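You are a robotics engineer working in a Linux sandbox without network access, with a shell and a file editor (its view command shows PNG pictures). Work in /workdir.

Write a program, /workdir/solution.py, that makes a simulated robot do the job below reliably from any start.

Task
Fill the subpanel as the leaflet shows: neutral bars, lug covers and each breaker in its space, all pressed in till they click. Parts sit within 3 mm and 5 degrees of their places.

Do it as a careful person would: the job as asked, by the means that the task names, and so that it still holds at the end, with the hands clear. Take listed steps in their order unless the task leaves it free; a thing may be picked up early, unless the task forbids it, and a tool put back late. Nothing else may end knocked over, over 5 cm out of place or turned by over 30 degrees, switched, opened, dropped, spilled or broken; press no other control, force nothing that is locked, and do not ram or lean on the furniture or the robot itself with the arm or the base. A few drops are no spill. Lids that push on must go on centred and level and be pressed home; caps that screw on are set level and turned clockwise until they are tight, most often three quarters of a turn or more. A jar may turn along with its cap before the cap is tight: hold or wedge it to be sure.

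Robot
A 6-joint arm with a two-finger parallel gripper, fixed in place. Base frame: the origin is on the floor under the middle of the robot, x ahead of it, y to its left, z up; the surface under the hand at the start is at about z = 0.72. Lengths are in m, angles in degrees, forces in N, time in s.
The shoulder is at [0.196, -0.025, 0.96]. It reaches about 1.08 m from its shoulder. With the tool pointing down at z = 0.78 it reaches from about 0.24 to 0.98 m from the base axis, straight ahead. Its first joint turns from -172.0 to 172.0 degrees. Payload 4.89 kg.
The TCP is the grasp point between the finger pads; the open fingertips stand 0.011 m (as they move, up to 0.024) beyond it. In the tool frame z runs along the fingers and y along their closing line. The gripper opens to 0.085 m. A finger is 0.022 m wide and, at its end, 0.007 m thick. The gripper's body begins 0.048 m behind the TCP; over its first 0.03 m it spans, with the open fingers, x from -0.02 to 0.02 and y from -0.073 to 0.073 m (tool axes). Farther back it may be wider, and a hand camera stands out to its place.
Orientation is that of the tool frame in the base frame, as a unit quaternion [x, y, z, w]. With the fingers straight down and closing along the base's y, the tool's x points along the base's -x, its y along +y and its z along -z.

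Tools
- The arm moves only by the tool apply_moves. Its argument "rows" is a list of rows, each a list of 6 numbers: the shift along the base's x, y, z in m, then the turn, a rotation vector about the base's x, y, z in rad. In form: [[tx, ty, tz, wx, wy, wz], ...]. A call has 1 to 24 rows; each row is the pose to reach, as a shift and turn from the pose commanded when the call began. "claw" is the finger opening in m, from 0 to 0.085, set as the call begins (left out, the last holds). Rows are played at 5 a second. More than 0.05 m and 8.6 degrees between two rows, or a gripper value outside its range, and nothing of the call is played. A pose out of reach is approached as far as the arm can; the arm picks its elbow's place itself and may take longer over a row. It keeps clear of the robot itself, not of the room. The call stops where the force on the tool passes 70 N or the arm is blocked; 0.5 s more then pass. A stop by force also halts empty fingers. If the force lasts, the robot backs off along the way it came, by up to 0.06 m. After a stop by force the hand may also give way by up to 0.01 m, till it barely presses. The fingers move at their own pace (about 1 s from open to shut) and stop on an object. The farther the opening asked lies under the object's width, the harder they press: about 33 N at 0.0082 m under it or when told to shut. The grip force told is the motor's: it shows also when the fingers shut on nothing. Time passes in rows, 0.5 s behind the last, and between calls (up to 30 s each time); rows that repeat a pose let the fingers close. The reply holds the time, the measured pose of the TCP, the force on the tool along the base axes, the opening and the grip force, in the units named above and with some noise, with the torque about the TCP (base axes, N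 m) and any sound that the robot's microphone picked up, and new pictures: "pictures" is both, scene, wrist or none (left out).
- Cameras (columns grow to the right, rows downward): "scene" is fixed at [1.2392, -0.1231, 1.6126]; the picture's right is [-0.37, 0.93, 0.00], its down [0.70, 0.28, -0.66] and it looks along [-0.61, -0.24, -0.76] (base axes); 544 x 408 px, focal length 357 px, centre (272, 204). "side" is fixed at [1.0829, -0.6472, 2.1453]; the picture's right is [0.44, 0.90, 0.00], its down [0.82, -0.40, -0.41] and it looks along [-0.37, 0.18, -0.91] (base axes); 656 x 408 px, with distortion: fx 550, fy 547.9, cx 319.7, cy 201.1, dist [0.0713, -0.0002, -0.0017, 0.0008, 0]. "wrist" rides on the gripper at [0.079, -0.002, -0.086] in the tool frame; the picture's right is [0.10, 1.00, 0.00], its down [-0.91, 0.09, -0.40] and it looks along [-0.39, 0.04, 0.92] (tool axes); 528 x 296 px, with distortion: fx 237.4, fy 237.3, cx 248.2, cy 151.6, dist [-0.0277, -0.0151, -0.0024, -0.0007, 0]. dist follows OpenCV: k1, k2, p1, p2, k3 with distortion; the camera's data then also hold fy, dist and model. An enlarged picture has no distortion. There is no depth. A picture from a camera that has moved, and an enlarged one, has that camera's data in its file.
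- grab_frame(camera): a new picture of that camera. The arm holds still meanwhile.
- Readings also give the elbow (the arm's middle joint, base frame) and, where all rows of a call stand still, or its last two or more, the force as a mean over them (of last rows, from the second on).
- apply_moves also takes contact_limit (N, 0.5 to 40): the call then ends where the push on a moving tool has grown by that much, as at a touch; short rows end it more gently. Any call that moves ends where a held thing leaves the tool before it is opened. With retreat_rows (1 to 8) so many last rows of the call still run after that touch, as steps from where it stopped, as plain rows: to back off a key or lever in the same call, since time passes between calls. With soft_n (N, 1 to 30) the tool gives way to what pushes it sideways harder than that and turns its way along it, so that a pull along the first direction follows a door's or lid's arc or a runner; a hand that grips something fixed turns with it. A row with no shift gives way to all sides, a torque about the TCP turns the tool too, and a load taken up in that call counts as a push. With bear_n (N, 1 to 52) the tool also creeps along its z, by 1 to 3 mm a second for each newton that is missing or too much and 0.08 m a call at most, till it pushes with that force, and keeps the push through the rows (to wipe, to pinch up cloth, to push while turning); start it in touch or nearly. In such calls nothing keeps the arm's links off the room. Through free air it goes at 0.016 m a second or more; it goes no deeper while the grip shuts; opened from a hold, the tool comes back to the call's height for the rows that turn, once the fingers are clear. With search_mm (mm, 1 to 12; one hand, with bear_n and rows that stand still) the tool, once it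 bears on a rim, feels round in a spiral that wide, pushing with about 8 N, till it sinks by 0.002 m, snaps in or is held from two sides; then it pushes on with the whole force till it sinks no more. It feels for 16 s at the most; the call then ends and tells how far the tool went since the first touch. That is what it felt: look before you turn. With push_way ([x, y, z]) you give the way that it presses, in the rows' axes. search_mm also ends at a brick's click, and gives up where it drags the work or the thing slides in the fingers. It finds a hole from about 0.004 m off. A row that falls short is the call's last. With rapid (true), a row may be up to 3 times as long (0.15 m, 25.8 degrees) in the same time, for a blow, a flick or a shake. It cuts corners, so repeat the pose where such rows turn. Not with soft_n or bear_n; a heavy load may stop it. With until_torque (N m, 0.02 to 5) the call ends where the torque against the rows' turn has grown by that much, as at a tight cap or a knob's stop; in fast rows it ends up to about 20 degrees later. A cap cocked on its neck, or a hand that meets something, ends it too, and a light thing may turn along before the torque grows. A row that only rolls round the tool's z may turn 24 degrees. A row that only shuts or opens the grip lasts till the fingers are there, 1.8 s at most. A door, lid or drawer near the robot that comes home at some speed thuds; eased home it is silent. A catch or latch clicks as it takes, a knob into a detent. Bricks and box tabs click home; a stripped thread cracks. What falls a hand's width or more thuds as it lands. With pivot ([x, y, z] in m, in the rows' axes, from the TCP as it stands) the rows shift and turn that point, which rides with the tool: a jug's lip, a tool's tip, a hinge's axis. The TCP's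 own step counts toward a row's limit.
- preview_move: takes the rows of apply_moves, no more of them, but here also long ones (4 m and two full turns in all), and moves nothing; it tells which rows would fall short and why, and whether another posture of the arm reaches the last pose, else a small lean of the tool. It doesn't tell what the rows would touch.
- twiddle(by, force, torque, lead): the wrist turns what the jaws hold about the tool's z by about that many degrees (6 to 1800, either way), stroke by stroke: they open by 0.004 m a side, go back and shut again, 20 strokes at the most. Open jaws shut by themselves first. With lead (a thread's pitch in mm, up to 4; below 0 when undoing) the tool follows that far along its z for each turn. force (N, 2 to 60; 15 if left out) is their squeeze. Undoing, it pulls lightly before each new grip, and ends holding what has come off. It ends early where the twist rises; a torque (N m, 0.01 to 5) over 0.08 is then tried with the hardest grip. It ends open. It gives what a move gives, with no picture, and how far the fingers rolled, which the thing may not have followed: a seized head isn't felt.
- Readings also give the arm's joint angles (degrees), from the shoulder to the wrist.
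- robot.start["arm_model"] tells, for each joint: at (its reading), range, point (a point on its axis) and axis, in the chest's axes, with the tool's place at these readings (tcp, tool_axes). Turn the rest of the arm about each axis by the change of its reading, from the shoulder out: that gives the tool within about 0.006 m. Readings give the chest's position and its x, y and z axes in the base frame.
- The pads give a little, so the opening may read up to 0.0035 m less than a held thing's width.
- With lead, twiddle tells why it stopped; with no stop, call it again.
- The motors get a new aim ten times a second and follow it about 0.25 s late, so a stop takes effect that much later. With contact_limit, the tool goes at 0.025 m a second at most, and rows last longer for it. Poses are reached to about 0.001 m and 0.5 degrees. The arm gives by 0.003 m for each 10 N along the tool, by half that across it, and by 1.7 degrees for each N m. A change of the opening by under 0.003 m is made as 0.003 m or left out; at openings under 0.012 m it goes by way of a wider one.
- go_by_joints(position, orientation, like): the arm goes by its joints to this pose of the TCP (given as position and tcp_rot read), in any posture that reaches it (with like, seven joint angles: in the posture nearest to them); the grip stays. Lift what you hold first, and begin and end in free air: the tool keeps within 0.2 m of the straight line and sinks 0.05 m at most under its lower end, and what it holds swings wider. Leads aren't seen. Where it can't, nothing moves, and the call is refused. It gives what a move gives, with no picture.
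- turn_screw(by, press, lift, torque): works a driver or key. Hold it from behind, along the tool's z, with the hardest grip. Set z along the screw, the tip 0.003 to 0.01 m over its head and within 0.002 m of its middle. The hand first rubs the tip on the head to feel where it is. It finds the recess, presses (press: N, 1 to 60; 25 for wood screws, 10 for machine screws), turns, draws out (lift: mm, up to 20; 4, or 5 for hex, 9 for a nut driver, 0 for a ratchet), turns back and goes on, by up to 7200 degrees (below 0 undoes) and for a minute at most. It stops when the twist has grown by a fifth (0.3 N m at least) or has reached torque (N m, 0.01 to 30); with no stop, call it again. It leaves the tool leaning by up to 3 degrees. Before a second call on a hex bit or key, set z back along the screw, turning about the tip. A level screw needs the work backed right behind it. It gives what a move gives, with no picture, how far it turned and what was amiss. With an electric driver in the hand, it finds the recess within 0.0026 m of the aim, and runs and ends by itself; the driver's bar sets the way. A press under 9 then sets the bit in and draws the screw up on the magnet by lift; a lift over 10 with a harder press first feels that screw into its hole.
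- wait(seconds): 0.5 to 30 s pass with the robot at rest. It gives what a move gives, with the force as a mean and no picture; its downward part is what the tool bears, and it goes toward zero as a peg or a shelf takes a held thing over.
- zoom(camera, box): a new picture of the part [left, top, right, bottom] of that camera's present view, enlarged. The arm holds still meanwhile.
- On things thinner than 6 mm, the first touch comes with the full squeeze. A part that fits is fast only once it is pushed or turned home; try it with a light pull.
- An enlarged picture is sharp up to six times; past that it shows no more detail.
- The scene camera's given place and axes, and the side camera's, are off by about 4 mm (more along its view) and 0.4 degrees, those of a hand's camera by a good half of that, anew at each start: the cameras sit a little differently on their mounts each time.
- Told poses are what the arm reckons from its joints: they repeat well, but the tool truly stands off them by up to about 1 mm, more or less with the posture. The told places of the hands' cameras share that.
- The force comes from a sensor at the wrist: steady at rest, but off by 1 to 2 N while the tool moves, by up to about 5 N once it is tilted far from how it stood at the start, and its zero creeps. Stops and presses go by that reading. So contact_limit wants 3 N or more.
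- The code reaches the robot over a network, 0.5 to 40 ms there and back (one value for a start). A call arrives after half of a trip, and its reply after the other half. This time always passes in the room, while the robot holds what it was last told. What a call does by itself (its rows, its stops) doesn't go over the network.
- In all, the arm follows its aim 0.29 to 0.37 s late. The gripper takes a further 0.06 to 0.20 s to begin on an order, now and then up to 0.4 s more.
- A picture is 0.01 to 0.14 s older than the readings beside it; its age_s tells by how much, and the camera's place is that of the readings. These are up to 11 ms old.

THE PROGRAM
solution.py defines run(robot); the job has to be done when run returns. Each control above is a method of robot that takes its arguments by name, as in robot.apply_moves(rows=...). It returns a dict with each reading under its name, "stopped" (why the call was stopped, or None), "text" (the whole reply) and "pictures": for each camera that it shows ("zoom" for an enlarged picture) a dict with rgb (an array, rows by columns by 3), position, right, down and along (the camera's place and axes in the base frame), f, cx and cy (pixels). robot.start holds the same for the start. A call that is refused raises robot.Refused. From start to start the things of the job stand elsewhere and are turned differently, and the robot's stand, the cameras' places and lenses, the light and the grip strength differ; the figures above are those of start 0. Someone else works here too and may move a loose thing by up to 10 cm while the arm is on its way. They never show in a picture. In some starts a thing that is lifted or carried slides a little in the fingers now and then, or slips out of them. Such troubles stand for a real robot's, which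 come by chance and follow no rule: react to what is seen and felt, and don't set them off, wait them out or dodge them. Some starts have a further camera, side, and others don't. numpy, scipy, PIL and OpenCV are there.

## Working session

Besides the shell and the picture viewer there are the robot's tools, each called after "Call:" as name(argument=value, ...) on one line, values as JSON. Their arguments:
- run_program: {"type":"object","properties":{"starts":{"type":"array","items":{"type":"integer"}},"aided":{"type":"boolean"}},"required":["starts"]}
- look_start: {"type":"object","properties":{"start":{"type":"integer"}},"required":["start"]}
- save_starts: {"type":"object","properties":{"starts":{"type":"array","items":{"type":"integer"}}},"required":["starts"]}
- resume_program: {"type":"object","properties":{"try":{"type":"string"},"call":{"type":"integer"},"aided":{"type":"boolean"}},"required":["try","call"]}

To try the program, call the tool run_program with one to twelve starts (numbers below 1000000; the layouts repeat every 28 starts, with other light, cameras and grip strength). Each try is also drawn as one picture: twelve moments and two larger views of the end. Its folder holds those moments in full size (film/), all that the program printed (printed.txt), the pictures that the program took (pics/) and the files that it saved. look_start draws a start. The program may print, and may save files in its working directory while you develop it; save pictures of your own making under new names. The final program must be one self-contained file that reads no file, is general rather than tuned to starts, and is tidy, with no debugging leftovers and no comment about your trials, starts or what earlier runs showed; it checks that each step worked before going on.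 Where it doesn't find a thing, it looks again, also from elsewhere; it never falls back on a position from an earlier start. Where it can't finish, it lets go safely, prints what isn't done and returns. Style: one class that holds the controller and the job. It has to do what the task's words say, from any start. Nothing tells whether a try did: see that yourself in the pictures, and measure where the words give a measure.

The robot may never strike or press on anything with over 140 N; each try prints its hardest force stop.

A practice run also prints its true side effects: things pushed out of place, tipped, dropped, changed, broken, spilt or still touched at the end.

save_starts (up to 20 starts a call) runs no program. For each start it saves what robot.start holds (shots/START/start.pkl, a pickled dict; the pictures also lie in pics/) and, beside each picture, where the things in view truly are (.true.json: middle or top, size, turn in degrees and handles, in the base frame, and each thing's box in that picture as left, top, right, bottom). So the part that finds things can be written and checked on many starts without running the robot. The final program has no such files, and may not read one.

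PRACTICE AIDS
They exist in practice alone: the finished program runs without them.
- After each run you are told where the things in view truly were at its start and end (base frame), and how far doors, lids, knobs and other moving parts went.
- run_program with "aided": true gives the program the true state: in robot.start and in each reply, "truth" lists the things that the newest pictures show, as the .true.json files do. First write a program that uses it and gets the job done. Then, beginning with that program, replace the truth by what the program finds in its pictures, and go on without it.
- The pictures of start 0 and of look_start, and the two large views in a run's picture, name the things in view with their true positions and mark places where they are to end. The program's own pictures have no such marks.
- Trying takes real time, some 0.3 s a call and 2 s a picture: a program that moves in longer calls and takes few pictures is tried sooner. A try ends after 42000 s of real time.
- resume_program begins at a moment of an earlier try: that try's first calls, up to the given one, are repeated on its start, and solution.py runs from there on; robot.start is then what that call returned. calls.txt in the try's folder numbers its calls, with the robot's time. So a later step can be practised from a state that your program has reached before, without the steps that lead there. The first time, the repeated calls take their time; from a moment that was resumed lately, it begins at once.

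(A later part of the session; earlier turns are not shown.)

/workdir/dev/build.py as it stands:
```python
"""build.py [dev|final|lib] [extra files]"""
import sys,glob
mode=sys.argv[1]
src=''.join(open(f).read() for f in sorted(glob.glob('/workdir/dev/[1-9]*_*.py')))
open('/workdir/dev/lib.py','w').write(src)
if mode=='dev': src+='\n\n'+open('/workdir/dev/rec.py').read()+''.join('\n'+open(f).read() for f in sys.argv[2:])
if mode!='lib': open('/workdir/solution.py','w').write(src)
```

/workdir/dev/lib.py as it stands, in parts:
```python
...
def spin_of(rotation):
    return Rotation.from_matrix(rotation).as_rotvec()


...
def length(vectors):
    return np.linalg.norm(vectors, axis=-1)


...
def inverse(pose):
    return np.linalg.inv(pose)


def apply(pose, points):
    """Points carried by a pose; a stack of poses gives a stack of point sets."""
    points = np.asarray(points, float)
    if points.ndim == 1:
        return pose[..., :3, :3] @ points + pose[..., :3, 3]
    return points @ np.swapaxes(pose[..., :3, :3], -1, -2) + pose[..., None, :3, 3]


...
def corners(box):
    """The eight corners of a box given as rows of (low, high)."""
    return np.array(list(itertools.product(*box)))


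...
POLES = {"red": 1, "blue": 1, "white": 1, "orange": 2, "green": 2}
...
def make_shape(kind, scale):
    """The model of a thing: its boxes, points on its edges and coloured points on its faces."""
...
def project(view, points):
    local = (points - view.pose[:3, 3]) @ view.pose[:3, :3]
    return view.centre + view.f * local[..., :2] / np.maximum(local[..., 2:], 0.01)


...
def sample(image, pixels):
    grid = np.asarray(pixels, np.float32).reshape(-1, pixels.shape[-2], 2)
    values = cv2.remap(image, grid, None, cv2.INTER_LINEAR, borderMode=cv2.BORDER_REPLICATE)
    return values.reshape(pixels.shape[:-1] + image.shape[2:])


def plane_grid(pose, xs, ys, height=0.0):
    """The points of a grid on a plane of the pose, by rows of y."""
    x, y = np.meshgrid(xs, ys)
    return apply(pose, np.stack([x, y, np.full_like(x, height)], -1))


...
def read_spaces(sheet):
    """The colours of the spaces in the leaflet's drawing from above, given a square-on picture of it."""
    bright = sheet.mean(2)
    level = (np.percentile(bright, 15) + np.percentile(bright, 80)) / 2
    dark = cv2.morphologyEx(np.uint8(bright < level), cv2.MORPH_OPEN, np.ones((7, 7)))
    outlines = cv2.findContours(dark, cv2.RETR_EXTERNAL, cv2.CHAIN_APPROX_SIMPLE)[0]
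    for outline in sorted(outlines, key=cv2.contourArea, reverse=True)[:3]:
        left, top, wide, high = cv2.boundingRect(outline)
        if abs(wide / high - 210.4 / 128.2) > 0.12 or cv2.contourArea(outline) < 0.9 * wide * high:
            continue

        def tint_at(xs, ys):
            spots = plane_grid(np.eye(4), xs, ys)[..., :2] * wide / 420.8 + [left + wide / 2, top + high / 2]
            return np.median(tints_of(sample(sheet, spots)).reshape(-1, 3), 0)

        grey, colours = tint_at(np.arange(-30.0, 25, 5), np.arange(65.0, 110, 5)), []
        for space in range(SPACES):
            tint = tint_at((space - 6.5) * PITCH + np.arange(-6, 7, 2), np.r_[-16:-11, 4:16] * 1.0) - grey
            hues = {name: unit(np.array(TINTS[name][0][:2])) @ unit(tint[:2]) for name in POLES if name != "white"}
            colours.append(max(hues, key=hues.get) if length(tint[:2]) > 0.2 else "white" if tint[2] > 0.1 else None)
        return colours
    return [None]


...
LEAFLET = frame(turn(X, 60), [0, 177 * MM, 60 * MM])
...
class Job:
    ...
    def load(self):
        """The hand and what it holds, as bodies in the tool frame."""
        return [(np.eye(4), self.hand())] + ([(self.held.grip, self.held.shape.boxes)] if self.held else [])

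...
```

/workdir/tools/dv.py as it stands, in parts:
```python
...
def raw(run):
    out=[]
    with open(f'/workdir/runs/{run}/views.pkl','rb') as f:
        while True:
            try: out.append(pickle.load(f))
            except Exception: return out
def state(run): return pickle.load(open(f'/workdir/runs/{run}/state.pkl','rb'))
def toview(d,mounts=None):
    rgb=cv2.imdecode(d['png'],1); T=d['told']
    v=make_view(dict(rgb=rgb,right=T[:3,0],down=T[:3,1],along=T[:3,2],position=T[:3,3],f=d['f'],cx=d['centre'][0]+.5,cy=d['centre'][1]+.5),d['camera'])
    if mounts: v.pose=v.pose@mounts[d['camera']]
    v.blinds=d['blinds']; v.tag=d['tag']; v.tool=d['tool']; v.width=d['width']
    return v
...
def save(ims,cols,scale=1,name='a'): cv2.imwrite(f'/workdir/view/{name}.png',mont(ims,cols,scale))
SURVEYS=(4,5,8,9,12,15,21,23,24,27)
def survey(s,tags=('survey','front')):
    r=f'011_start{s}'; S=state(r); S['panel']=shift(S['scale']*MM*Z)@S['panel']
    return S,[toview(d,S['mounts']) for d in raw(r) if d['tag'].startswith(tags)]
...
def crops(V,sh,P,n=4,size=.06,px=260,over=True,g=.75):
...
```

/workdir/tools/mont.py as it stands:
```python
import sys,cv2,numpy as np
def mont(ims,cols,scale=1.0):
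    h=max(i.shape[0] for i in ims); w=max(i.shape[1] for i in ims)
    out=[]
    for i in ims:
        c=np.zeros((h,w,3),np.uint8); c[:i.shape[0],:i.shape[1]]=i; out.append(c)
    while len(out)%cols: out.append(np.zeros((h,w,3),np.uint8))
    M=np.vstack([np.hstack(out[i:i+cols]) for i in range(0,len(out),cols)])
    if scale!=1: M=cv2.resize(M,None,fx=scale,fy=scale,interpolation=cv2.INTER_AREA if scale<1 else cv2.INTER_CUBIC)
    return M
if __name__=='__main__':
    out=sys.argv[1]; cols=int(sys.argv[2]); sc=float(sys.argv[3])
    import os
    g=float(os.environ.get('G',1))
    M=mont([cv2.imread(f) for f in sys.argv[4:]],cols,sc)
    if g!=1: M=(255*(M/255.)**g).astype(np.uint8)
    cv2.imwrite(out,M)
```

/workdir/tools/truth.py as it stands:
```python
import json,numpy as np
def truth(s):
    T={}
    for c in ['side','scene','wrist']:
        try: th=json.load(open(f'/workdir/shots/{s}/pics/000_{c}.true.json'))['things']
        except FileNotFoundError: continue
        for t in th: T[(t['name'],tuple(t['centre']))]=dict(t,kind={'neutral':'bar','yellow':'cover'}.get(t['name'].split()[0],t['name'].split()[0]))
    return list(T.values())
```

View /workdir/start0/pics/000_side.png

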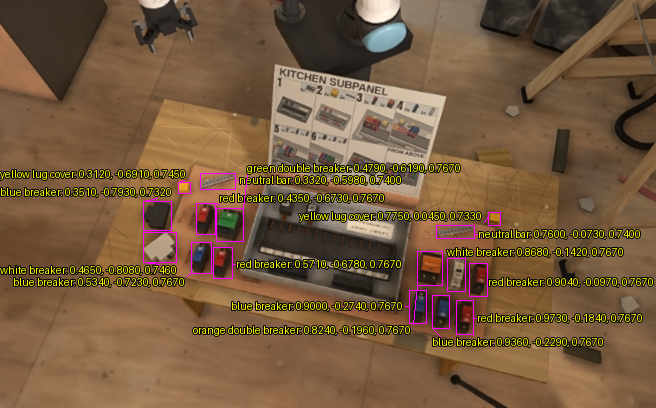

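```bash
cd /workdir && python3 dev/build.py lib && cat > /tmp/l.py <<'E'
import sys; sys.path.insert(0,'/workdir/tools')
from dv import *
C=pickle.load(open('/workdir/tools/coarse.pkl','rb'))
for s in range(28):
    T=C[s][0]; out=[]
    yaw=np.degrees(spin_of(T[:3,:3])[2])
    for t in truth(s):
        p=apply(inverse(T),np.array(t['centre']))*1000
        dy=(t.get('yaw',0)-yaw+180)%360-180
        if t['tilt'] or min(abs(dy),180-abs(dy))>8 and t['kind']!='cover': out.append('%s t%d(%d,%d,%d)'%(t['kind'][:2],t['tilt'],*p)+('' if t['tilt'] else 'y%d'%dy))
    print(s,len(truth(s)),' '.join(out))
E
python3 /tmp/l.py; (python3 tools/t_det.py 4 5 8 9 12 > /tmp/d1.txt 2>&1 &  python3 tools/t_det.py 15 21 23 24 27 > /tmp/d2.txt 2>&1; wait); cat /tmp/d1.txt /tmp/d2.txt
```

```text
0 16 ba t90(-339,128,6) ba t90(337,125,6) co t90(438,187,-1) wh t90(-419,-107,12) bl t90(-479,-8,-2)
1 16 ba t90(-288,100,5) bl t90(-434,83,13) bl t90(-443,-66,13) re t90(308,146,13)
2 16 ba t90(-289,77,6) ba t90(288,102,6) wh t90(-459,-141,13)
3 16 ba t0(-325,103,8)y-80 ba t90(277,138,5) bl t90(-458,52,12) re t106(454,151,5)
4 16 ba t90(-280,104,6) ba t0(309,95,9)y141 co t90(277,177,-1) re t90(-381,71,12) wh t89(-416,-142,12) bl t0(271,-79,33)y81 gr t90(285,40,25)
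5 16 ba t90(-289,105,5) ba t0(281,100,8)y-59 co t33(439,134,5) wh t90(-419,-151,12) wh t89(356,189,7)
6 16 ba t0(-307,119,9)y-41 ba t0(318,110,9)y-52 wh t110(-449,-83,8) bl t90(-431,63,12) re t90(423,144,12)
7 16 ba t90(-365,104,6) ba t90(348,135,6) co t90(421,190,-1) bl t104(-460,-44,6) re t90(414,94,12)
8 16 ba t90(-422,44,3) ba t0(274,132,8)y-89 wh t99(-438,-132,5) bl t93(-440,-28,5) wh t90(99,-133,11)
9 16 ba t0(-286,98,8)y34 ba t90(347,108,5) co t90(276,190,-2) wh t81(-437,-131,8) bl t90(-425,90,11) bl t90(250,-45,12) re t105(449,120,4) gr t90(277,37,23)
10 16 ba t0(-298,113,9)y36 ba t0(305,107,9)y125 re t0(198,-159,34)y-105 bl t90(-431,121,12)
11 16 ba t0(-313,106,9)y-124 ba t90(239,127,6)
12 16 ba t0(-294,101,8)y142 ba t0(291,114,8)y76 co t90(262,203,-2) wh t90(-450,-98,12) re t74(451,125,8)
13 16 ba t0(-308,95,9)y-106 ba t0(280,91,9)y-72 co t90(267,185,0) wh t106(-449,-130,6) bl t90(-417,129,12) re t90(427,97,12)
14 16 ba t90(-298,137,6) re t0(281,78,32)y-78 wh t73(445,167,6)
15 16 ba t0(-314,118,8)y-31 ba t0(260,106,8)y88 re t90(-272,-153,12) wh t90(-434,-122,12) wh t111(229,-174,5)
16 16 ba t0(-255,118,8)y39 ba t90(290,102,5) bl t101(-439,-87,4) bl t90(-397,75,11)
17 16 ba t90(-279,126,6) ba t90(286,100,6) wh t90(-423,-127,12) bl t0(-306,70,33)y-98 re t79(438,146,11)
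18 16 ba t90(-362,56,6) ba t0(309,104,8)y-105
19 16 ba t90(-347,92,5) ba t0(293,121,8)y-87
20 16 ba t0(300,118,9)y-44 co t90(483,91,-2) wh t90(-430,-97,12) re t104(454,188,7)
21 16 ba t0(-299,104,7)y-91 ba t0(272,116,7)y132 co t90(292,184,-1) wh t90(-408,-140,10) bl t77(-446,-14,6) wh t90(445,157,4) re t101(347,186,4)
22 16 ba t90(-357,125,6) ba t0(309,117,9)y47 co t90(389,207,-1)
23 16 ba t90(-322,154,5) ba t90(274,126,5) co t90(379,190,-1) bl t71(-438,53,8) re t90(338,170,11)
24 16 ba t90(-307,61,6) ba t90(290,116,6) co t180(491,186,-3) bl t100(-457,60,9)
25 16 ba t0(-278,108,8)y-82 ba t0(305,94,8)y118 co t180(285,230,-4) wh t89(-413,-134,12) bl t0(-374,-74,33)y98 re t90(407,130,12)
26 16 ba t90(-352,66,6) ba t0(312,102,8)y70 bl t90(-443,-118,12) re t90(439,140,12)
27 16 ba t90(-380,135,6) co t180(-509,147,-3) wh t90(-444,-99,12) bl t107(-471,44,6)
4 29+13s 150 ba90:73,93 ba0:70,90 co0:84,82 co90:72,87 ANG179 or0:69,59 re0:75,87 re90:71,61 wh89:68,98 bl0:69,95 bl0:64,97 re0:76,87 bl0:66,95 wh0:75,75 re0:72,85 bl0:66,93 gr90:66,82 | FALSE []
5 17+16s 93 ba90:63,97 ba0:63,81 co0:70,99 co33:70,99 TILT27 or0:67,92 re0:60,38 re0:70,36 wh90:65,95 ANG179 bl0:57,89 bl0:67,93 re0:61,34 bl0:66,91 wh89:70,95 re0:69,37 bl0:65,94 gr0:63,86 | FALSE []
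8 19+17s 124 ba90:70,73 TILT81 ba0:78,88 co0:80,95 co0:80,95 or0:69,89 re0:62,84 re0:67,85 wh99:74,52 bl0:69,95 bl93:62,93 re0:69,81 bl0:69,96 wh90:70,96 re0:74,86 bl0:72,95 gr0:75,97 | FALSE []
9 19+16s 159 ba0:67,94 D2.0 ba90:70,95 co0:73,89 co90:82,99 or0:63,86 re0:69,93 re0:70,94 wh81:71,73 ANG179 bl0:61,92 bl90:70,88 re0:61,94 bl90:73,56 ANG178 wh0:73,73 re105:74,96 bl0:58,94 gr90:58,75 | FALSE []
12 16+17s 126 ba0:70,90 ba0:74,92 co0:71,91 co90:71,98 or0:69,83 re0:61,74 re0:59,71 wh90:70,69 bl0:58,92 bl0:69,95 re0:57,71 bl0:67,95 wh0:71,88 re74:64,55 bl0:66,93 gr0:69,97 | FALSE []
15 28+16s 125 ba0:78,98 ba0:81,94 co0:83,73 co0:80,79 or0:70,83 re90:69,84 re0:71,94 wh90:66,96 bl0:64,87 bl0:75,94 re0:61,76 bl0:60,78 wh111:73,31 re0:70,86 bl0:63,87 gr0:66,88 | FALSE []
21 19+20s 149 ba0:72,92 D2.2 ba0:60,97 co0:76,90 co90:69,90 ANG179 or0:61,94 re0:61,95 re0:63,91 wh90:62,87 bl0:60,91 bl77:58,96 re0:56,94 bl0:68,92 wh90:71,67 re101:76,95 bl0:56,89 gr0:63,89 | FALSE []
23 18+20s 157 ba90:77,99 ba90:60,93 co0:67,65 co90:72,87 or0:68,97 D1.7 re0:64,91 re0:71,94 wh0:76,85 bl0:60,94 bl71:61,96 re0:70,93 bl0:57,94 wh0:74,79 re90:67,76 bl0:67,91 gr0:68,96 | FALSE []
24 17+19s 105 ba90:66,94 ba90:66,84 co0:72,90 co180:72,85 or0:71,92 re0:69,91 re0:61,90 wh0:76,86 bl0:65,83 bl100:66,91 re0:66,84 bl0:69,90 wh0:74,67 re0:68,90 bl0:67,93 gr0:70,92 | FALSE [('bar', '0.64 0.54 176', array([-0.08, -0.13,  0.05]))]
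27 20+16s 134 ba90:66,98 ba0:70,97 co180:71,83 co0:75,79 or0:69,90 re0:62,91 re0:64,90 wh90:64,97 bl0:60,90 bl107:73,92 re0:61,93 bl0:58,93 wh0:73,91 re0:63,91 bl0:69,93 gr0:69,92 | FALSE [('green', '0.57 0.32 199', array([ 0.17, -0.17,  0.06]))]
```

```bash
cd /workdir && ls runs/006_start0 && cut -c1-170 runs/006_start0/printed.txt | grep -v '^$' | tail -120 | head -130
```

```text
calls.txt
film
film.png
log.pkl
pics
printed.txt
solution.py
down p [-434.1   84.5   30.8] F [-0.4  0.5  1.1] M [-0.07 -0.04  0.02] 0.0451 0.1 []
grip p [-433.9   84.5   30.8] F [-0.3  0.1  1.2] M [-0.03 -0.05  0.02] 0.0259 33.1 []
lift p [-433.6   84.3  130.5] F [-0.6  0.4  0.4] M [-0.06 -0.08  0.01] 0.0259 32.2 []
over p [-134.9   84.9   91.7] F [-0.5  1.1  0.6] M [-0.16 -0.08  0.01] 0.0259 33.0 []
goal [-135.1   85.    69.1]
STOP stopped in row 13: the force on the tool changed by as much as was asked; the commanded pose now lies on the row's line, as far along as the tool got
touch p [-135.4   84.5   71. ] F [-0.3  0.2  1.8] M [-0.06 -0.04  0.02] 0.0259 32.4 ["stopped in row 13: the force on the tool changed by as much as was asked; the comman
push p [-135.4   84.6   70.9] F [-0.1  1.1  5.4] M [-0.02 -0.03  0.01] 0.0259 32.2 []
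push p [-135.3   84.7   70.8] F [-0.6  0.1  9.5] M [-0.06 -0.05  0.02] 0.0259 33.5 []
push p [-135.3   84.8   69.6] F [ 0.3  3.9 12.4] M [-0.1  -0.03 -0.01] 0.0259 32.9 ['heard: snap']
push p [-135.3   84.8   69.6] F [ 1.3  4.3 17.1] M [-0.04 -0.03  0.01] 0.0259 33.1 []
push p [-135.3   84.8   69.6] F [ 1.6  5.5 21.2] M [-0.04 -0.09  0.  ] 0.0259 32.7 []
push p [-135.3   84.8   69.6] F [ 2.   6.8 25.8] M [-0.01 -0.06 -0.01] 0.0259 32.4 []
push p [-135.3   84.8   69.5] F [ 2.5  7.6 30.4] M [ 0.11 -0.05  0.01] 0.0259 33.3 []
push p [-135.4   84.7   69.5] F [ 3.2  8.6 35.1] M [ 0.19 -0.04  0.  ] 0.0259 32.8 []
push p [-135.4   84.7   69.4] F [ 3.4  9.6 39.7] M [ 0.26 -0.08  0.  ] 0.0259 32.6 []
push p [-135.9   84.6   64.8] F [ 2.1  8.5 34.4] M [ 0.16 -0.09  0.  ] 0.0259 32.8 []
push p [-135.9   84.6   64.8] F [-0.5  8.8 37.6] M [ 0.19 -0.1   0.03] 0.0259 32.5 []
push p [-135.7   84.8   62.6] F [ 1.3  7.4 36.9] M [ 0.21 -0.15  0.04] 0.0259 32.5 []
push p [-135.8   84.6   62.6] F [-0.2  9.5 42. ] M [ 0.73 -0.18  0.11] 0.0259 32.2 []
push p [-135.9   84.4   62.7] F [ 6.5 19.1 52.8] M [-0.31 -0.22  0.06] 0.0259 33.1 ['heard: pop']
{}
ease p [-135.9   84.4   62.6] F [-2.1  0.6  9.3] M [ 0.02 -0.2   0.06] 0.0259 33.1 []
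pull p [-135.8   84.4   62.6] F [-1.1  0.8  6. ] M [-0.18 -0.12  0.  ] 0.0259 33.2 []
ease p [-135.8   84.4   62.6] F [-0.9  2.5 10.6] M [-0.3  -0.17 -0.02] 0.0259 33.1 []
down p [272.8  -0.8  63.9] F [-0.7  0.5  0.7] M [-0.07 -0.11  0.03] 0.0624 0.1 []
grip p [272.8  -0.8  64.1] F [0.3 1.5 3.1] M [-0.18  0.07  0.01] 0.0424 32.7 []
lift p [273.4  -0.4 163.8] F [-0.5  0.5 -2.2] M [-0.09 -0.07 -0.01] 0.0424 32.6 []
over p [-147.4    0.7  101.6] F [-0.   0.6 -1.1] M [-0.09  0.02  0.02] 0.0424 32.4 []
goal [-147.1    0.    86.2]
STOP stopped in row 9: the force on the tool changed by as much as was asked; the commanded pose now lies on the row's line, as far along as the tool got
touch p [-146.8    0.2   90.5] F [-0.7 -0.4 -1.5] M [ 0.05 -0.05 -0.09] 0.0424 32.3 ["stopped in row 9: the force on the tool changed by as much as was asked; the command
push p [-146.9    0.2   90.5] F [-0.4  0.5  3.1] M [-0.02 -0.05 -0.11] 0.0424 32.2 []
push p [-146.8    0.3   90.4] F [-0.3  1.6  7.6] M [ 0.02 -0.09 -0.06] 0.0424 31.8 []
push p [-147.1    0.2   90. ] F [-0.1  2.1  9.7] M [ 0.05 -0.11 -0.03] 0.0424 32.3 []
push p [-1.471e+02  1.000e-01  8.680e+01] F [-0.3  1.9  8.1] M [-0.   -0.08  0.01] 0.0424 32.4 []
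push p [-147.1    0.2   86.3] F [ 0.2  3.1 11.6] M [ 0.  -0.1  0. ] 0.0424 32.8 ['heard: snap']
push p [-1.472e+02  1.000e-01  8.520e+01] F [-0.3  3.7 15.4] M [ 0.65 -0.34  0.11] 0.0424 32.6 []
push p [-1.472e+02  1.000e-01  8.500e+01] F [-0.1  4.2 17.3] M [ 0.6  -0.35  0.1 ] 0.0424 32.7 []
push p [-1.472e+02  1.000e-01  8.480e+01] F [ 1.2  6.1 20.6] M [ 0.03 -0.02  0.05] 0.0424 32.3 []
push p [-1.472e+02  1.000e-01  8.460e+01] F [ 1.3  6.8 24.4] M [ 0.08 -0.07  0.06] 0.0424 32.1 []
push p [-1.472e+02  1.000e-01  8.450e+01] F [ 1.6  7.8 28.4] M [ 0.11 -0.08  0.07] 0.0424 32.5 []
push p [-1.472e+02  1.000e-01  8.450e+01] F [ 1.8  8.9 32.6] M [ 0.2  -0.25  0.08] 0.0424 32.8 []
push p [-1.472e+02  1.000e-01  8.450e+01] F [ 2.2  9.5 36.2] M [ 0.21 -0.14  0.06] 0.0424 33.0 []
push p [-1.473e+02 -1.000e-01  8.390e+01] F [ 2.8 10.2 39.1] M [ 0.27 -0.13  0.05] 0.0424 32.7 []
push p [-147.4   -0.2   83.9] F [ 3.2 10.7 40.4] M [-0.01  0.07 -0.01] 0.0424 33.1 []
{}
ease p [-147.4   -0.5   83.9] F [ 1.7  3.5 20.3] M [ 1.29 -0.17 -0.11] 0.0424 33.3 []
pull p [-147.4   -0.5   83.9] F [-0.8  0.1  9.6] M [-0.84  0.19  0.04] 0.0424 32.4 []
ease p [-147.5   -0.7   83.9] F [-0.1  3.6 18.6] M [-0.06 -0.14  0.1 ] 0.0424 33.3 []
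down p [-342.8    1.    64.1] F [-0.4  0.3  0.6] M [-0.08 -0.08  0.02] 0.0621 0.0 []
grip p [-342.4    0.6   64.1] F [-0.4  0.8  0.2] M [-0.1  -0.08  0.02] 0.0424 32.6 []
STOP stopped in row 5: the held thing left the tool; the commanded pose is now the measured one
lift p [-342.5    0.4  163.1] F [-0.7 -0.1  0.1] M [ 0.01 -0.09 -0.01] 0.0149 1.0 ['stopped in row 5: the held thing left the tool; the commanded pose is now the measured
over p [-204.5    1.5  162.6] F [ 0.5 -0.2  0. ] M [ 0.01  0.07 -0.01] 0.0 26.7 ['out of reach, approached as far as the arm can: row 1 (row 1: joint 6 at its end (1 is a
goal [-110.3    0.    86.2]
touch p [-206.2    3.2  159.6] F [-0.5 -0.5  0.5] M [ 0.06 -0.06  0.03] 0.0 27.0 ['out of reach, approached as far as the arm can: row 2 (row 2: joint 6 at its end (1 is 
push p [-206.2    3.4  156.8] F [ 0.  -0.5  1.1] M [0.06 0.01 0.03] 0.0 26.2 []
push p [-206.2    3.5  154.8] F [-0.1  0.1  0.3] M [-0.02  0.01  0.02] 0.0 26.6 []
push p [-206.4    3.3  152.7] F [-0.4  0.3  0.9] M [-0.05 -0.04  0.03] 0.0 26.6 []
push p [-206.4    3.3  150.4] F [-0.4  0.3  0.8] M [-0.05 -0.05  0.02] 0.0 27.1 []
push p [-206.4    3.4  148.6] F [-0.5  0.3  0.8] M [-0.04 -0.06  0.01] 0.0 26.6 []
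push p [-206.6    3.3  146.6] F [-0.2  0.6  0.6] M [-0.07 -0.04  0.  ] 0.0 25.9 []
push p [-206.5    3.5  144.8] F [-0.1  0.2  0.9] M [-0.03  0.    0.01] 0.0 26.6 []
push p [-206.6    3.5  142.4] F [-0.6  0.4  0.6] M [-0.06 -0.05  0.03] 0.0 26.9 []
push p [-206.6    3.5  140.8] F [-0.3  0.   0.6] M [-0.   -0.03  0.02] 0.0 26.4 []
push p [-206.4    3.5  138.9] F [0.2 0.7 0.7] M [-0.12  0.05  0.02] 0.0 26.2 []
push p [-206.4    3.3  137.2] F [0.1 0.5 0.9] M [-0.08  0.01  0.  ] 0.0 26.6 []
push p [-206.5    3.4  134.8] F [0.2 0.5 0.9] M [-0.08  0.04  0.03] 0.0 26.7 []
push p [-206.3    3.6  132.9] F [-1.   0.2  0.3] M [-0.05 -0.13  0.01] 0.0 26.3 []
push p [-206.6    3.5  131. ] F [-0.9  0.6  0.7] M [-0.09 -0.11  0.01] 0.0 26.3 []
{}
ease p [-206.6    3.5  131.1] F [-1.2  0.3  0.7] M [-0.05 -0.16  0.01] 0.0 26.5 []
pull p [-206.5    3.5  133. ] F [-0.5  0.6  0.3] M [-0.11 -0.07  0.  ] 0.0 26.3 []
ease p [-206.6    3.3  130.9] F [-0.2  0.5  0.8] M [-0.06 -0.04 -0.01] 0.0 26.4 []
down p [-260.8 -108.7   64. ] F [ 0.2 -0.5 -0.1] M [0.04 0.03 0.01] 0.0621 0.1 []
grip p [-260.9 -108.9   64.1] F [-0.7  0.4  0. ] M [-0.1  -0.1   0.01] 0.0424 31.9 []
lift p [-261.1 -108.9  163.5] F [-0.9  0.  -0.1] M [-0.02 -0.13 -0.01] 0.0424 32.1 []
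over p [-162.   -43.3  163.8] F [-0.8  0.   0.1] M [-0.02 -0.1   0.02] 0.0424 32.1 ['out of reach, approached as far as the arm can: row 1 (row 1: joint 6 at its end (1 i
goal [-84.8   1.   86.2]
touch p [-164.6  -39.   160. ] F [-1.1  0.6 -0.4] M [-0.09 -0.15  0.01] 0.0424 32.0 ['out of reach, approached as far as the arm can: row 2 (row 2: joint 6 at its end (1 
push p [-164.7  -39.1  157.7] F [-0.7  0.7  0.1] M [-0.12 -0.09  0.01] 0.0424 31.7 []
push p [-164.4  -39.1  155.7] F [-0.9  0.6 -0.3] M [-0.11 -0.1   0.  ] 0.0424 31.8 []
push p [-164.5  -39.2  153.5] F [-0.7  0.4  0.4] M [-0.07 -0.07  0.01] 0.0424 32.3 []
push p [-164.3  -38.9  151.6] F [-0.9  0.2  0.2] M [-0.03 -0.11  0.02] 0.0424 31.8 []
push p [-164.5  -39.2  149.5] F [-0.5  0.5  0.4] M [-0.07 -0.07  0.01] 0.0424 32.7 []
push p [-164.4  -39.1  147.4] F [-0.3  0.4  0.8] M [-0.06 -0.04  0.  ] 0.0424 32.1 []
push p [-164.6  -38.9  145.4] F [-0.1  0.   0.9] M [-0.01 -0.01  0.01] 0.0424 31.8 []
push p [-164.7  -38.9  143.7] F [-0.9 -0.1  0.2] M [ 0.01 -0.12  0.02] 0.0424 32.3 []
push p [-164.8  -39.   141.7] F [-0.5 -0.2  0.4] M [ 0.03 -0.07  0.02] 0.0424 32.0 []
push p [-164.7  -39.1  139.6] F [-0.8  0.2  0.4] M [-0.03 -0.1   0.01] 0.0424 32.1 []
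push p [-164.7  -39.1  137.6] F [-0.1  0.7 -0.2] M [-0.1  -0.02  0.01] 0.0424 31.7 []
push p [-164.5  -39.2  135.4] F [-0.5  1.   0.1] M [-0.14 -0.08  0.02] 0.0424 31.9 []
push p [-164.4  -39.   134.1] F [-0.2  0.5  1. ] M [-0.08 -0.05  0.03] 0.0424 32.3 []
push p [-163.7  -39.4  133.5] F [1.7 0.6 3.5] M [-0.07 -0.04  0.03] 0.0424 32.4 []
{}
ease p [-163.8  -39.2  133.6] F [ 2.2 -0.   3.3] M [-0.16 -0.08  0.07] 0.0424 32.3 []
pull p [-165.   -38.7  134.4] F [-0.   0.6 -0.3] M [-0.1   0.01  0.02] 0.0424 32.2 []
ease p [-164.5  -38.9  134. ] F [1.2 0.6 2.4] M [-0.1  -0.03  0.03] 0.0424 32.4 []
```

```bash
cd /workdir && cat > /tmp/l.py <<'E'
import sys; sys.path.insert(0,'/workdir/tools')
import lib_patch if False else None
E
cat > /tmp/l.py <<'E'
import sys; sys.path.insert(0,'/workdir/tools')
from dv import *
import lib,inspect
src=inspect.getsource(lib.read_spaces).replace('colours.append(max(hues, key=hues.get) if length(tint[:2]) > 0.2 else "white" if tint[2] > 0.1 else None)','colours.append(tint)')
exec(src)
ims=[]
for s in SURVEYS:
    S,V=survey(s,('leaflet',)); v=V[0]
    G=project(v,plane_grid(S['panel']@LEAFLET,np.arange(.07,.225,.00025),np.arange(.01,.118,.00025)))
    sheet=sample(v.log,project(v,plane_grid(S['panel']@LEAFLET,np.arange(.09,.208,.00025),np.arange(.02,.108,.00025))))
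    T=np.array(read_spaces(sheet))
    print(s,np.degrees(np.arctan2(T[:,1],T[:,0])).round().astype(int),(length(T[:,:2])*100).round().astype(int))
    ims.append(sample(v.rgb,G)[::-1,:,::-1].astype(np.uint8))
save(ims,4,.5)
E
python3 /tmp/l.py
```

```text
4 [ -45  -45   -4   -4  -82  115  115   -4  115  -80   -4  115 -142 -141] [77 77 82 82  6 52 52 82 52  6 82 52 68 68]
5 [ -39  -39   -3   -3  -60  114  114   -3  114  -60   -3  114 -141 -141] [68 68 74 74  6 45 45 73 45  6 73 46 58 57]
8 [ -41  -41   -6   -6  -71  114  113   -6  114  -69   -6  114 -142 -142] [63 63 68 68  6 44 44 68 43  6 67 43 55 55]
9 [ -20  -20   12   11  -60  126  126   12  125  -58   11  124 -136 -136] [57 57 74 73  6 40 40 73 40  6 73 40 57 57]
12 [ -38  -38   -2   -2  -65  115  114   -3  114  -70   -3  114 -142 -142] [61 60 67 68  5 43 43 67 43  5 67 42 54 54]
15 [ -47  -47  -11  -12  -69  111  110  -11  111  -66  -11  109 -145 -145] [63 63 63 63  6 41 41 63 41  6 63 42 50 49]
21 [ -40  -39   -1   -1  -75  117  117   -1  117  -74   -1  117 -141 -141] [63 63 72 72  5 45 45 72 45  5 72 45 58 57]
23 [ -30  -29    7    7  -67  122  122    7  122  -71    7  123 -138 -137] [59 59 73 73  6 43 43 73 43  6 73 43 59 59]
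24 [ -16  -16   14   15  -60  127  128   15  127  -62   15  127 -134 -134] [56 56 74 75  6 39 39 75 38  6 74 39 59 57]
27 [ -43  -43   -7   -8  -73  113  111   -8  112  -72   -7  112 -144 -143] [62 62 65 66  6 42 42 65 42  6 65 41 52 51]
```

View /workdir/view/a.png

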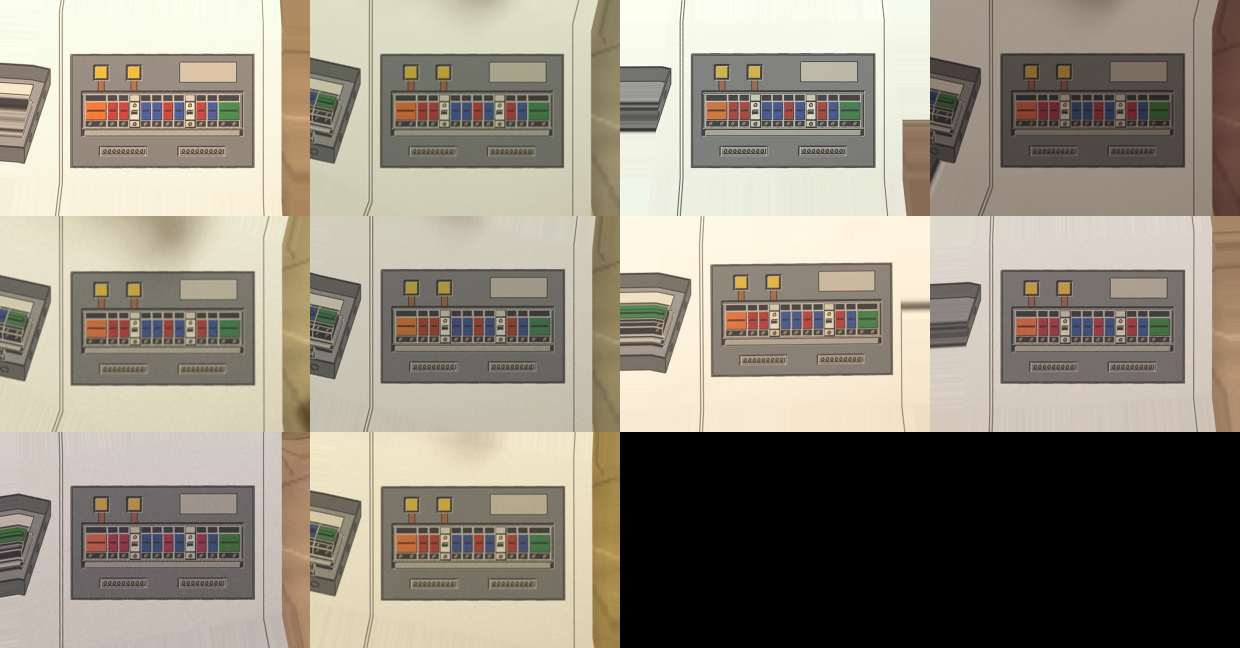

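```bash
cd /workdir && cat > /tmp/l.py <<'E'
import sys; sys.path.insert(0,'/workdir/tools')
from dv import *
ims=[]
for s in (21,23,8):
    S=state(f'011_start{s}'); R=raw(f'011_start{s}')
    v=toview(R[0]); 
    G=project(v,plane_grid(S['panel']@LEAFLET,np.arange(-.25,.25,.001),np.arange(-.03,.33,.001)))
    ims.append(sample(v.rgb,G)[::-1,:,::-1].astype(np.uint8))
    import glob
    f=sorted(glob.glob(f'/workdir/runs/011_start{s}/film/*'))
    print(s,len(f),f[0],open(f'/workdir/runs/011_start{s}/log.txt').read().count('!'))
    for k in (0,11): ims.append(cv2.resize(cv2.imread(f[k]),(500,360)))
save(ims,3,1)
E
python3 /tmp/l.py; grep '!' runs/011_start21/log.txt; tail -5 runs/011_start21/printed.txt
```

```text
21 12 /workdir/runs/011_start21/film/00_0s.png 1
23 12 /workdir/runs/011_start23/film/00_0s.png 1
8 12 /workdir/runs/011_start8/film/00_0s.png 1
[87s c30 v19]    ! ['touch'] [0.0, 0.6, 0.3]
```

View /workdir/view/a.png

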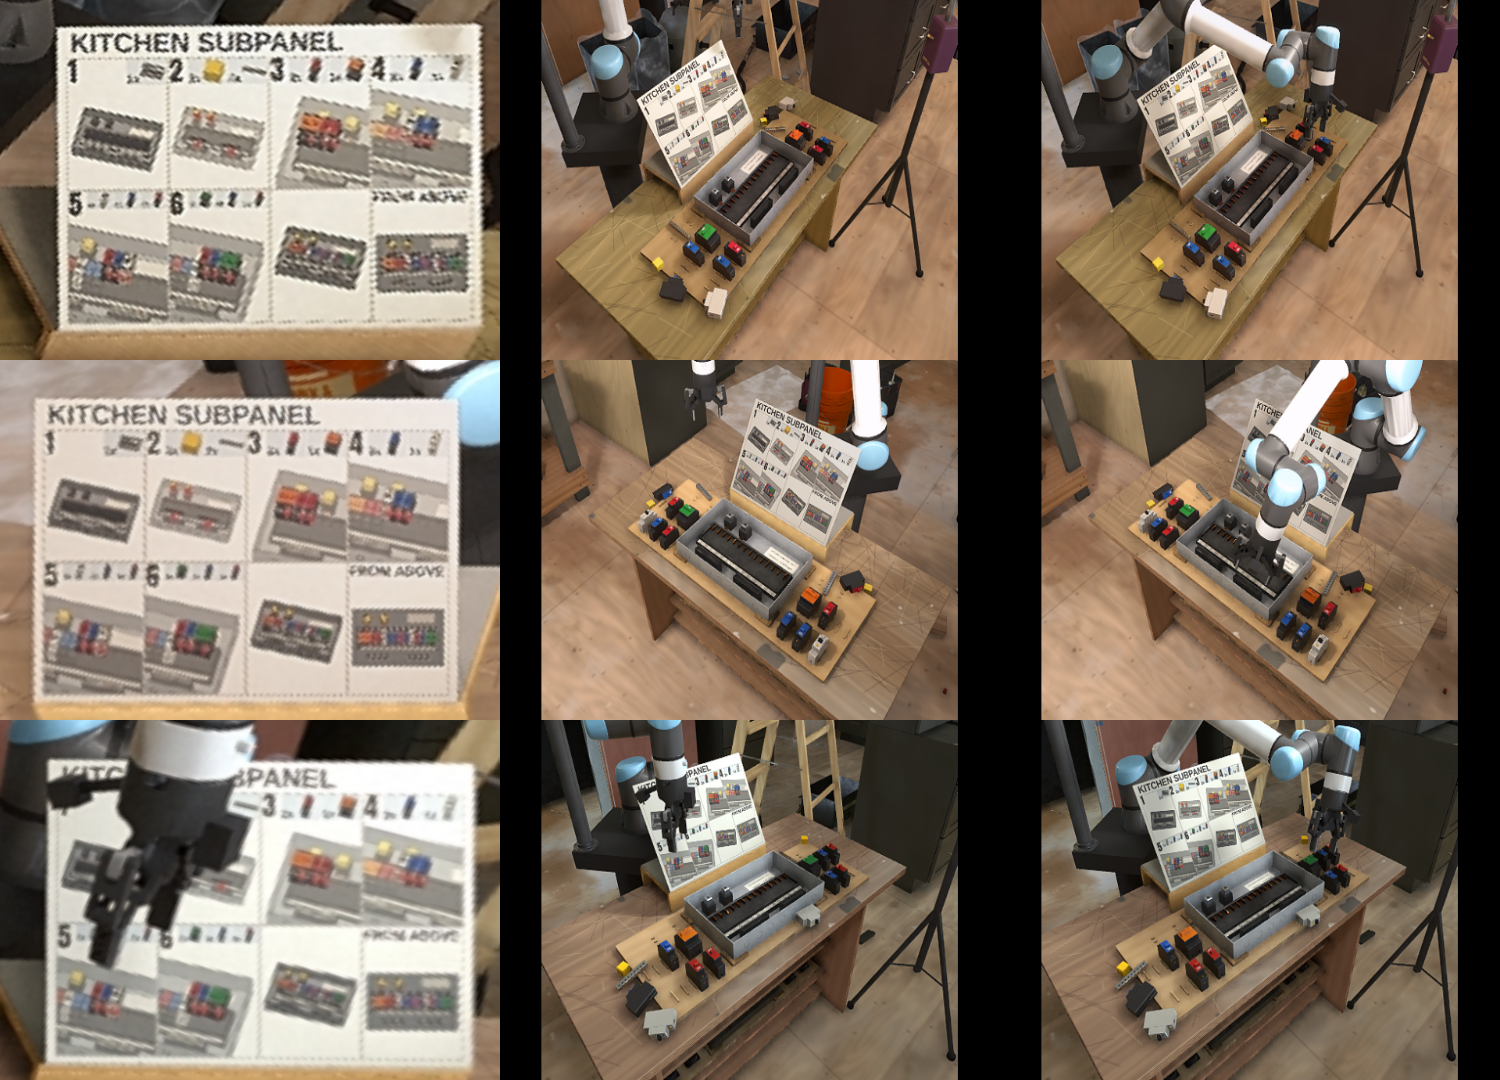

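```bash
cd /workdir && cat > /tmp/l.py <<'E'
import sys; sys.path.insert(0,'/workdir/tools')
from dv import *
ims=[]
for s in SURVEYS:
    S=state(f'011_start{s}'); F=pickle.load(open(f'/workdir/runs/011_start{s}/found.pkl','rb'))
    print(s,round(S['scale'],3),[(*(apply(inverse(S['panel']),P[:3,3])/S['scale']*1000).round().astype(int).tolist(),round(float(np.degrees(spin_of((inverse(S['panel'])@P)[:3,:3]))[2]))) for k,P in F if k in POLES and P[2,2]>.99][:6])
for s,pt in ((8,(.099,-.133,.011)),(15,(.229,-.174,.005))):
    S,V=survey(s,('front','panel')); F=pickle.load(open(f'/workdir/runs/011_start{s}/found.pkl','rb'))
    k,P=min(F,key=lambda f:length(f[1][:3,3]-apply(S['panel'],pt))); sh=make_shape(k,S['scale'])
    print(k,apply(inverse(S['panel'])@P,corners(sh.boxes[0]))*1000,128.2*S['scale'])
    ims+=crops(V,sh,P,4,.08,350,False)
save(ims,4,1)
E
python3 /tmp/l.py
```

```text
4 0.977 [(-414, -1, 1, 0), (414, 0, 1, -180), (390, -112, 1, -180), (354, 0, 2, 180), (-329, -113, 1, -180), (-269, -113, 1, 0)]
5 0.95 [(-283, -1, 2, -180), (-355, -1, 1, 0), (270, -112, 1, 180), (283, 0, 0, -180), (355, 0, 1, 180), (-330, -113, 3, -180)]
8 0.934 [(283, -1, 1, 180), (415, -1, 1, 180), (-283, 1, 2, -178), (355, -1, 1, 180), (-330, -111, 2, 0), (-270, -112, 1, -180)]
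9 0.942 [(-355, 0, 3, 0), (354, 0, 1, 180), (-283, 0, 2, -180), (-330, -113, 2, 2), (-270, -112, 3, 0), (330, -112, 0, 0)]
12 0.986 [(-270, -111, 1, 180), (283, -1, 0, 180), (-282, 1, 0, -180), (390, -113, 2, -180), (-354, 1, 1, 180), (270, -113, 1, 180)]
15 0.951 [(283, 0, 1, 180), (415, 0, 2, 180), (-283, 0, 0, -180), (270, -112, 2, 180), (355, 0, 1, 180), (-330, -112, 1, -178)]
21 0.935 [(283, -1, 3, 180), (-355, 0, 3, -180), (-283, 1, 3, 180), (355, -1, 3, 0), (-270, -112, 1, 0), (-330, -111, 2, -180)]
23 0.941 [(283, 0, 0, 180), (390, -112, 0, 179), (-283, 0, 2, -180), (-355, 0, 2, -180), (355, 0, 1, 0), (-270, -112, 1, -180)]
24 0.986 [(283, 0, 0, 180), (-283, 0, 0, -180), (415, 1, 1, 180), (-355, 0, 1, -180), (330, -112, 1, 0), (390, -111, 1, 0)]
27 0.972 [(283, 0, 1, 0), (-270, -112, 0, -180), (-283, 0, 0, 0), (355, 0, 2, 0), (390, -112, 2, 0), (415, 0, 2, 180)]
white [[ 126.34 -130.29    0.05]
 [ 122.35 -168.94    0.05]
 [  55.74 -122.99    0.05]
 [  51.74 -161.64    0.05]
 [ 126.34 -130.29   23.21]
 [ 122.35 -168.94   23.21]
 [  55.74 -122.99   23.21]
 [  51.74 -161.64   23.21]] 119.73688321519136
white [[ 283.28 -149.61    3.1 ]
 [ 278.81 -186.73   -9.84]
 [ 211.45 -142.09    6.31]
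 [ 206.98 -179.21   -6.63]
 [ 283.46 -157.39   25.37]
 [ 278.99 -194.52   12.43]
 [ 211.63 -149.87   28.58]
 [ 207.16 -187.     15.63]] 121.94291587244989
```

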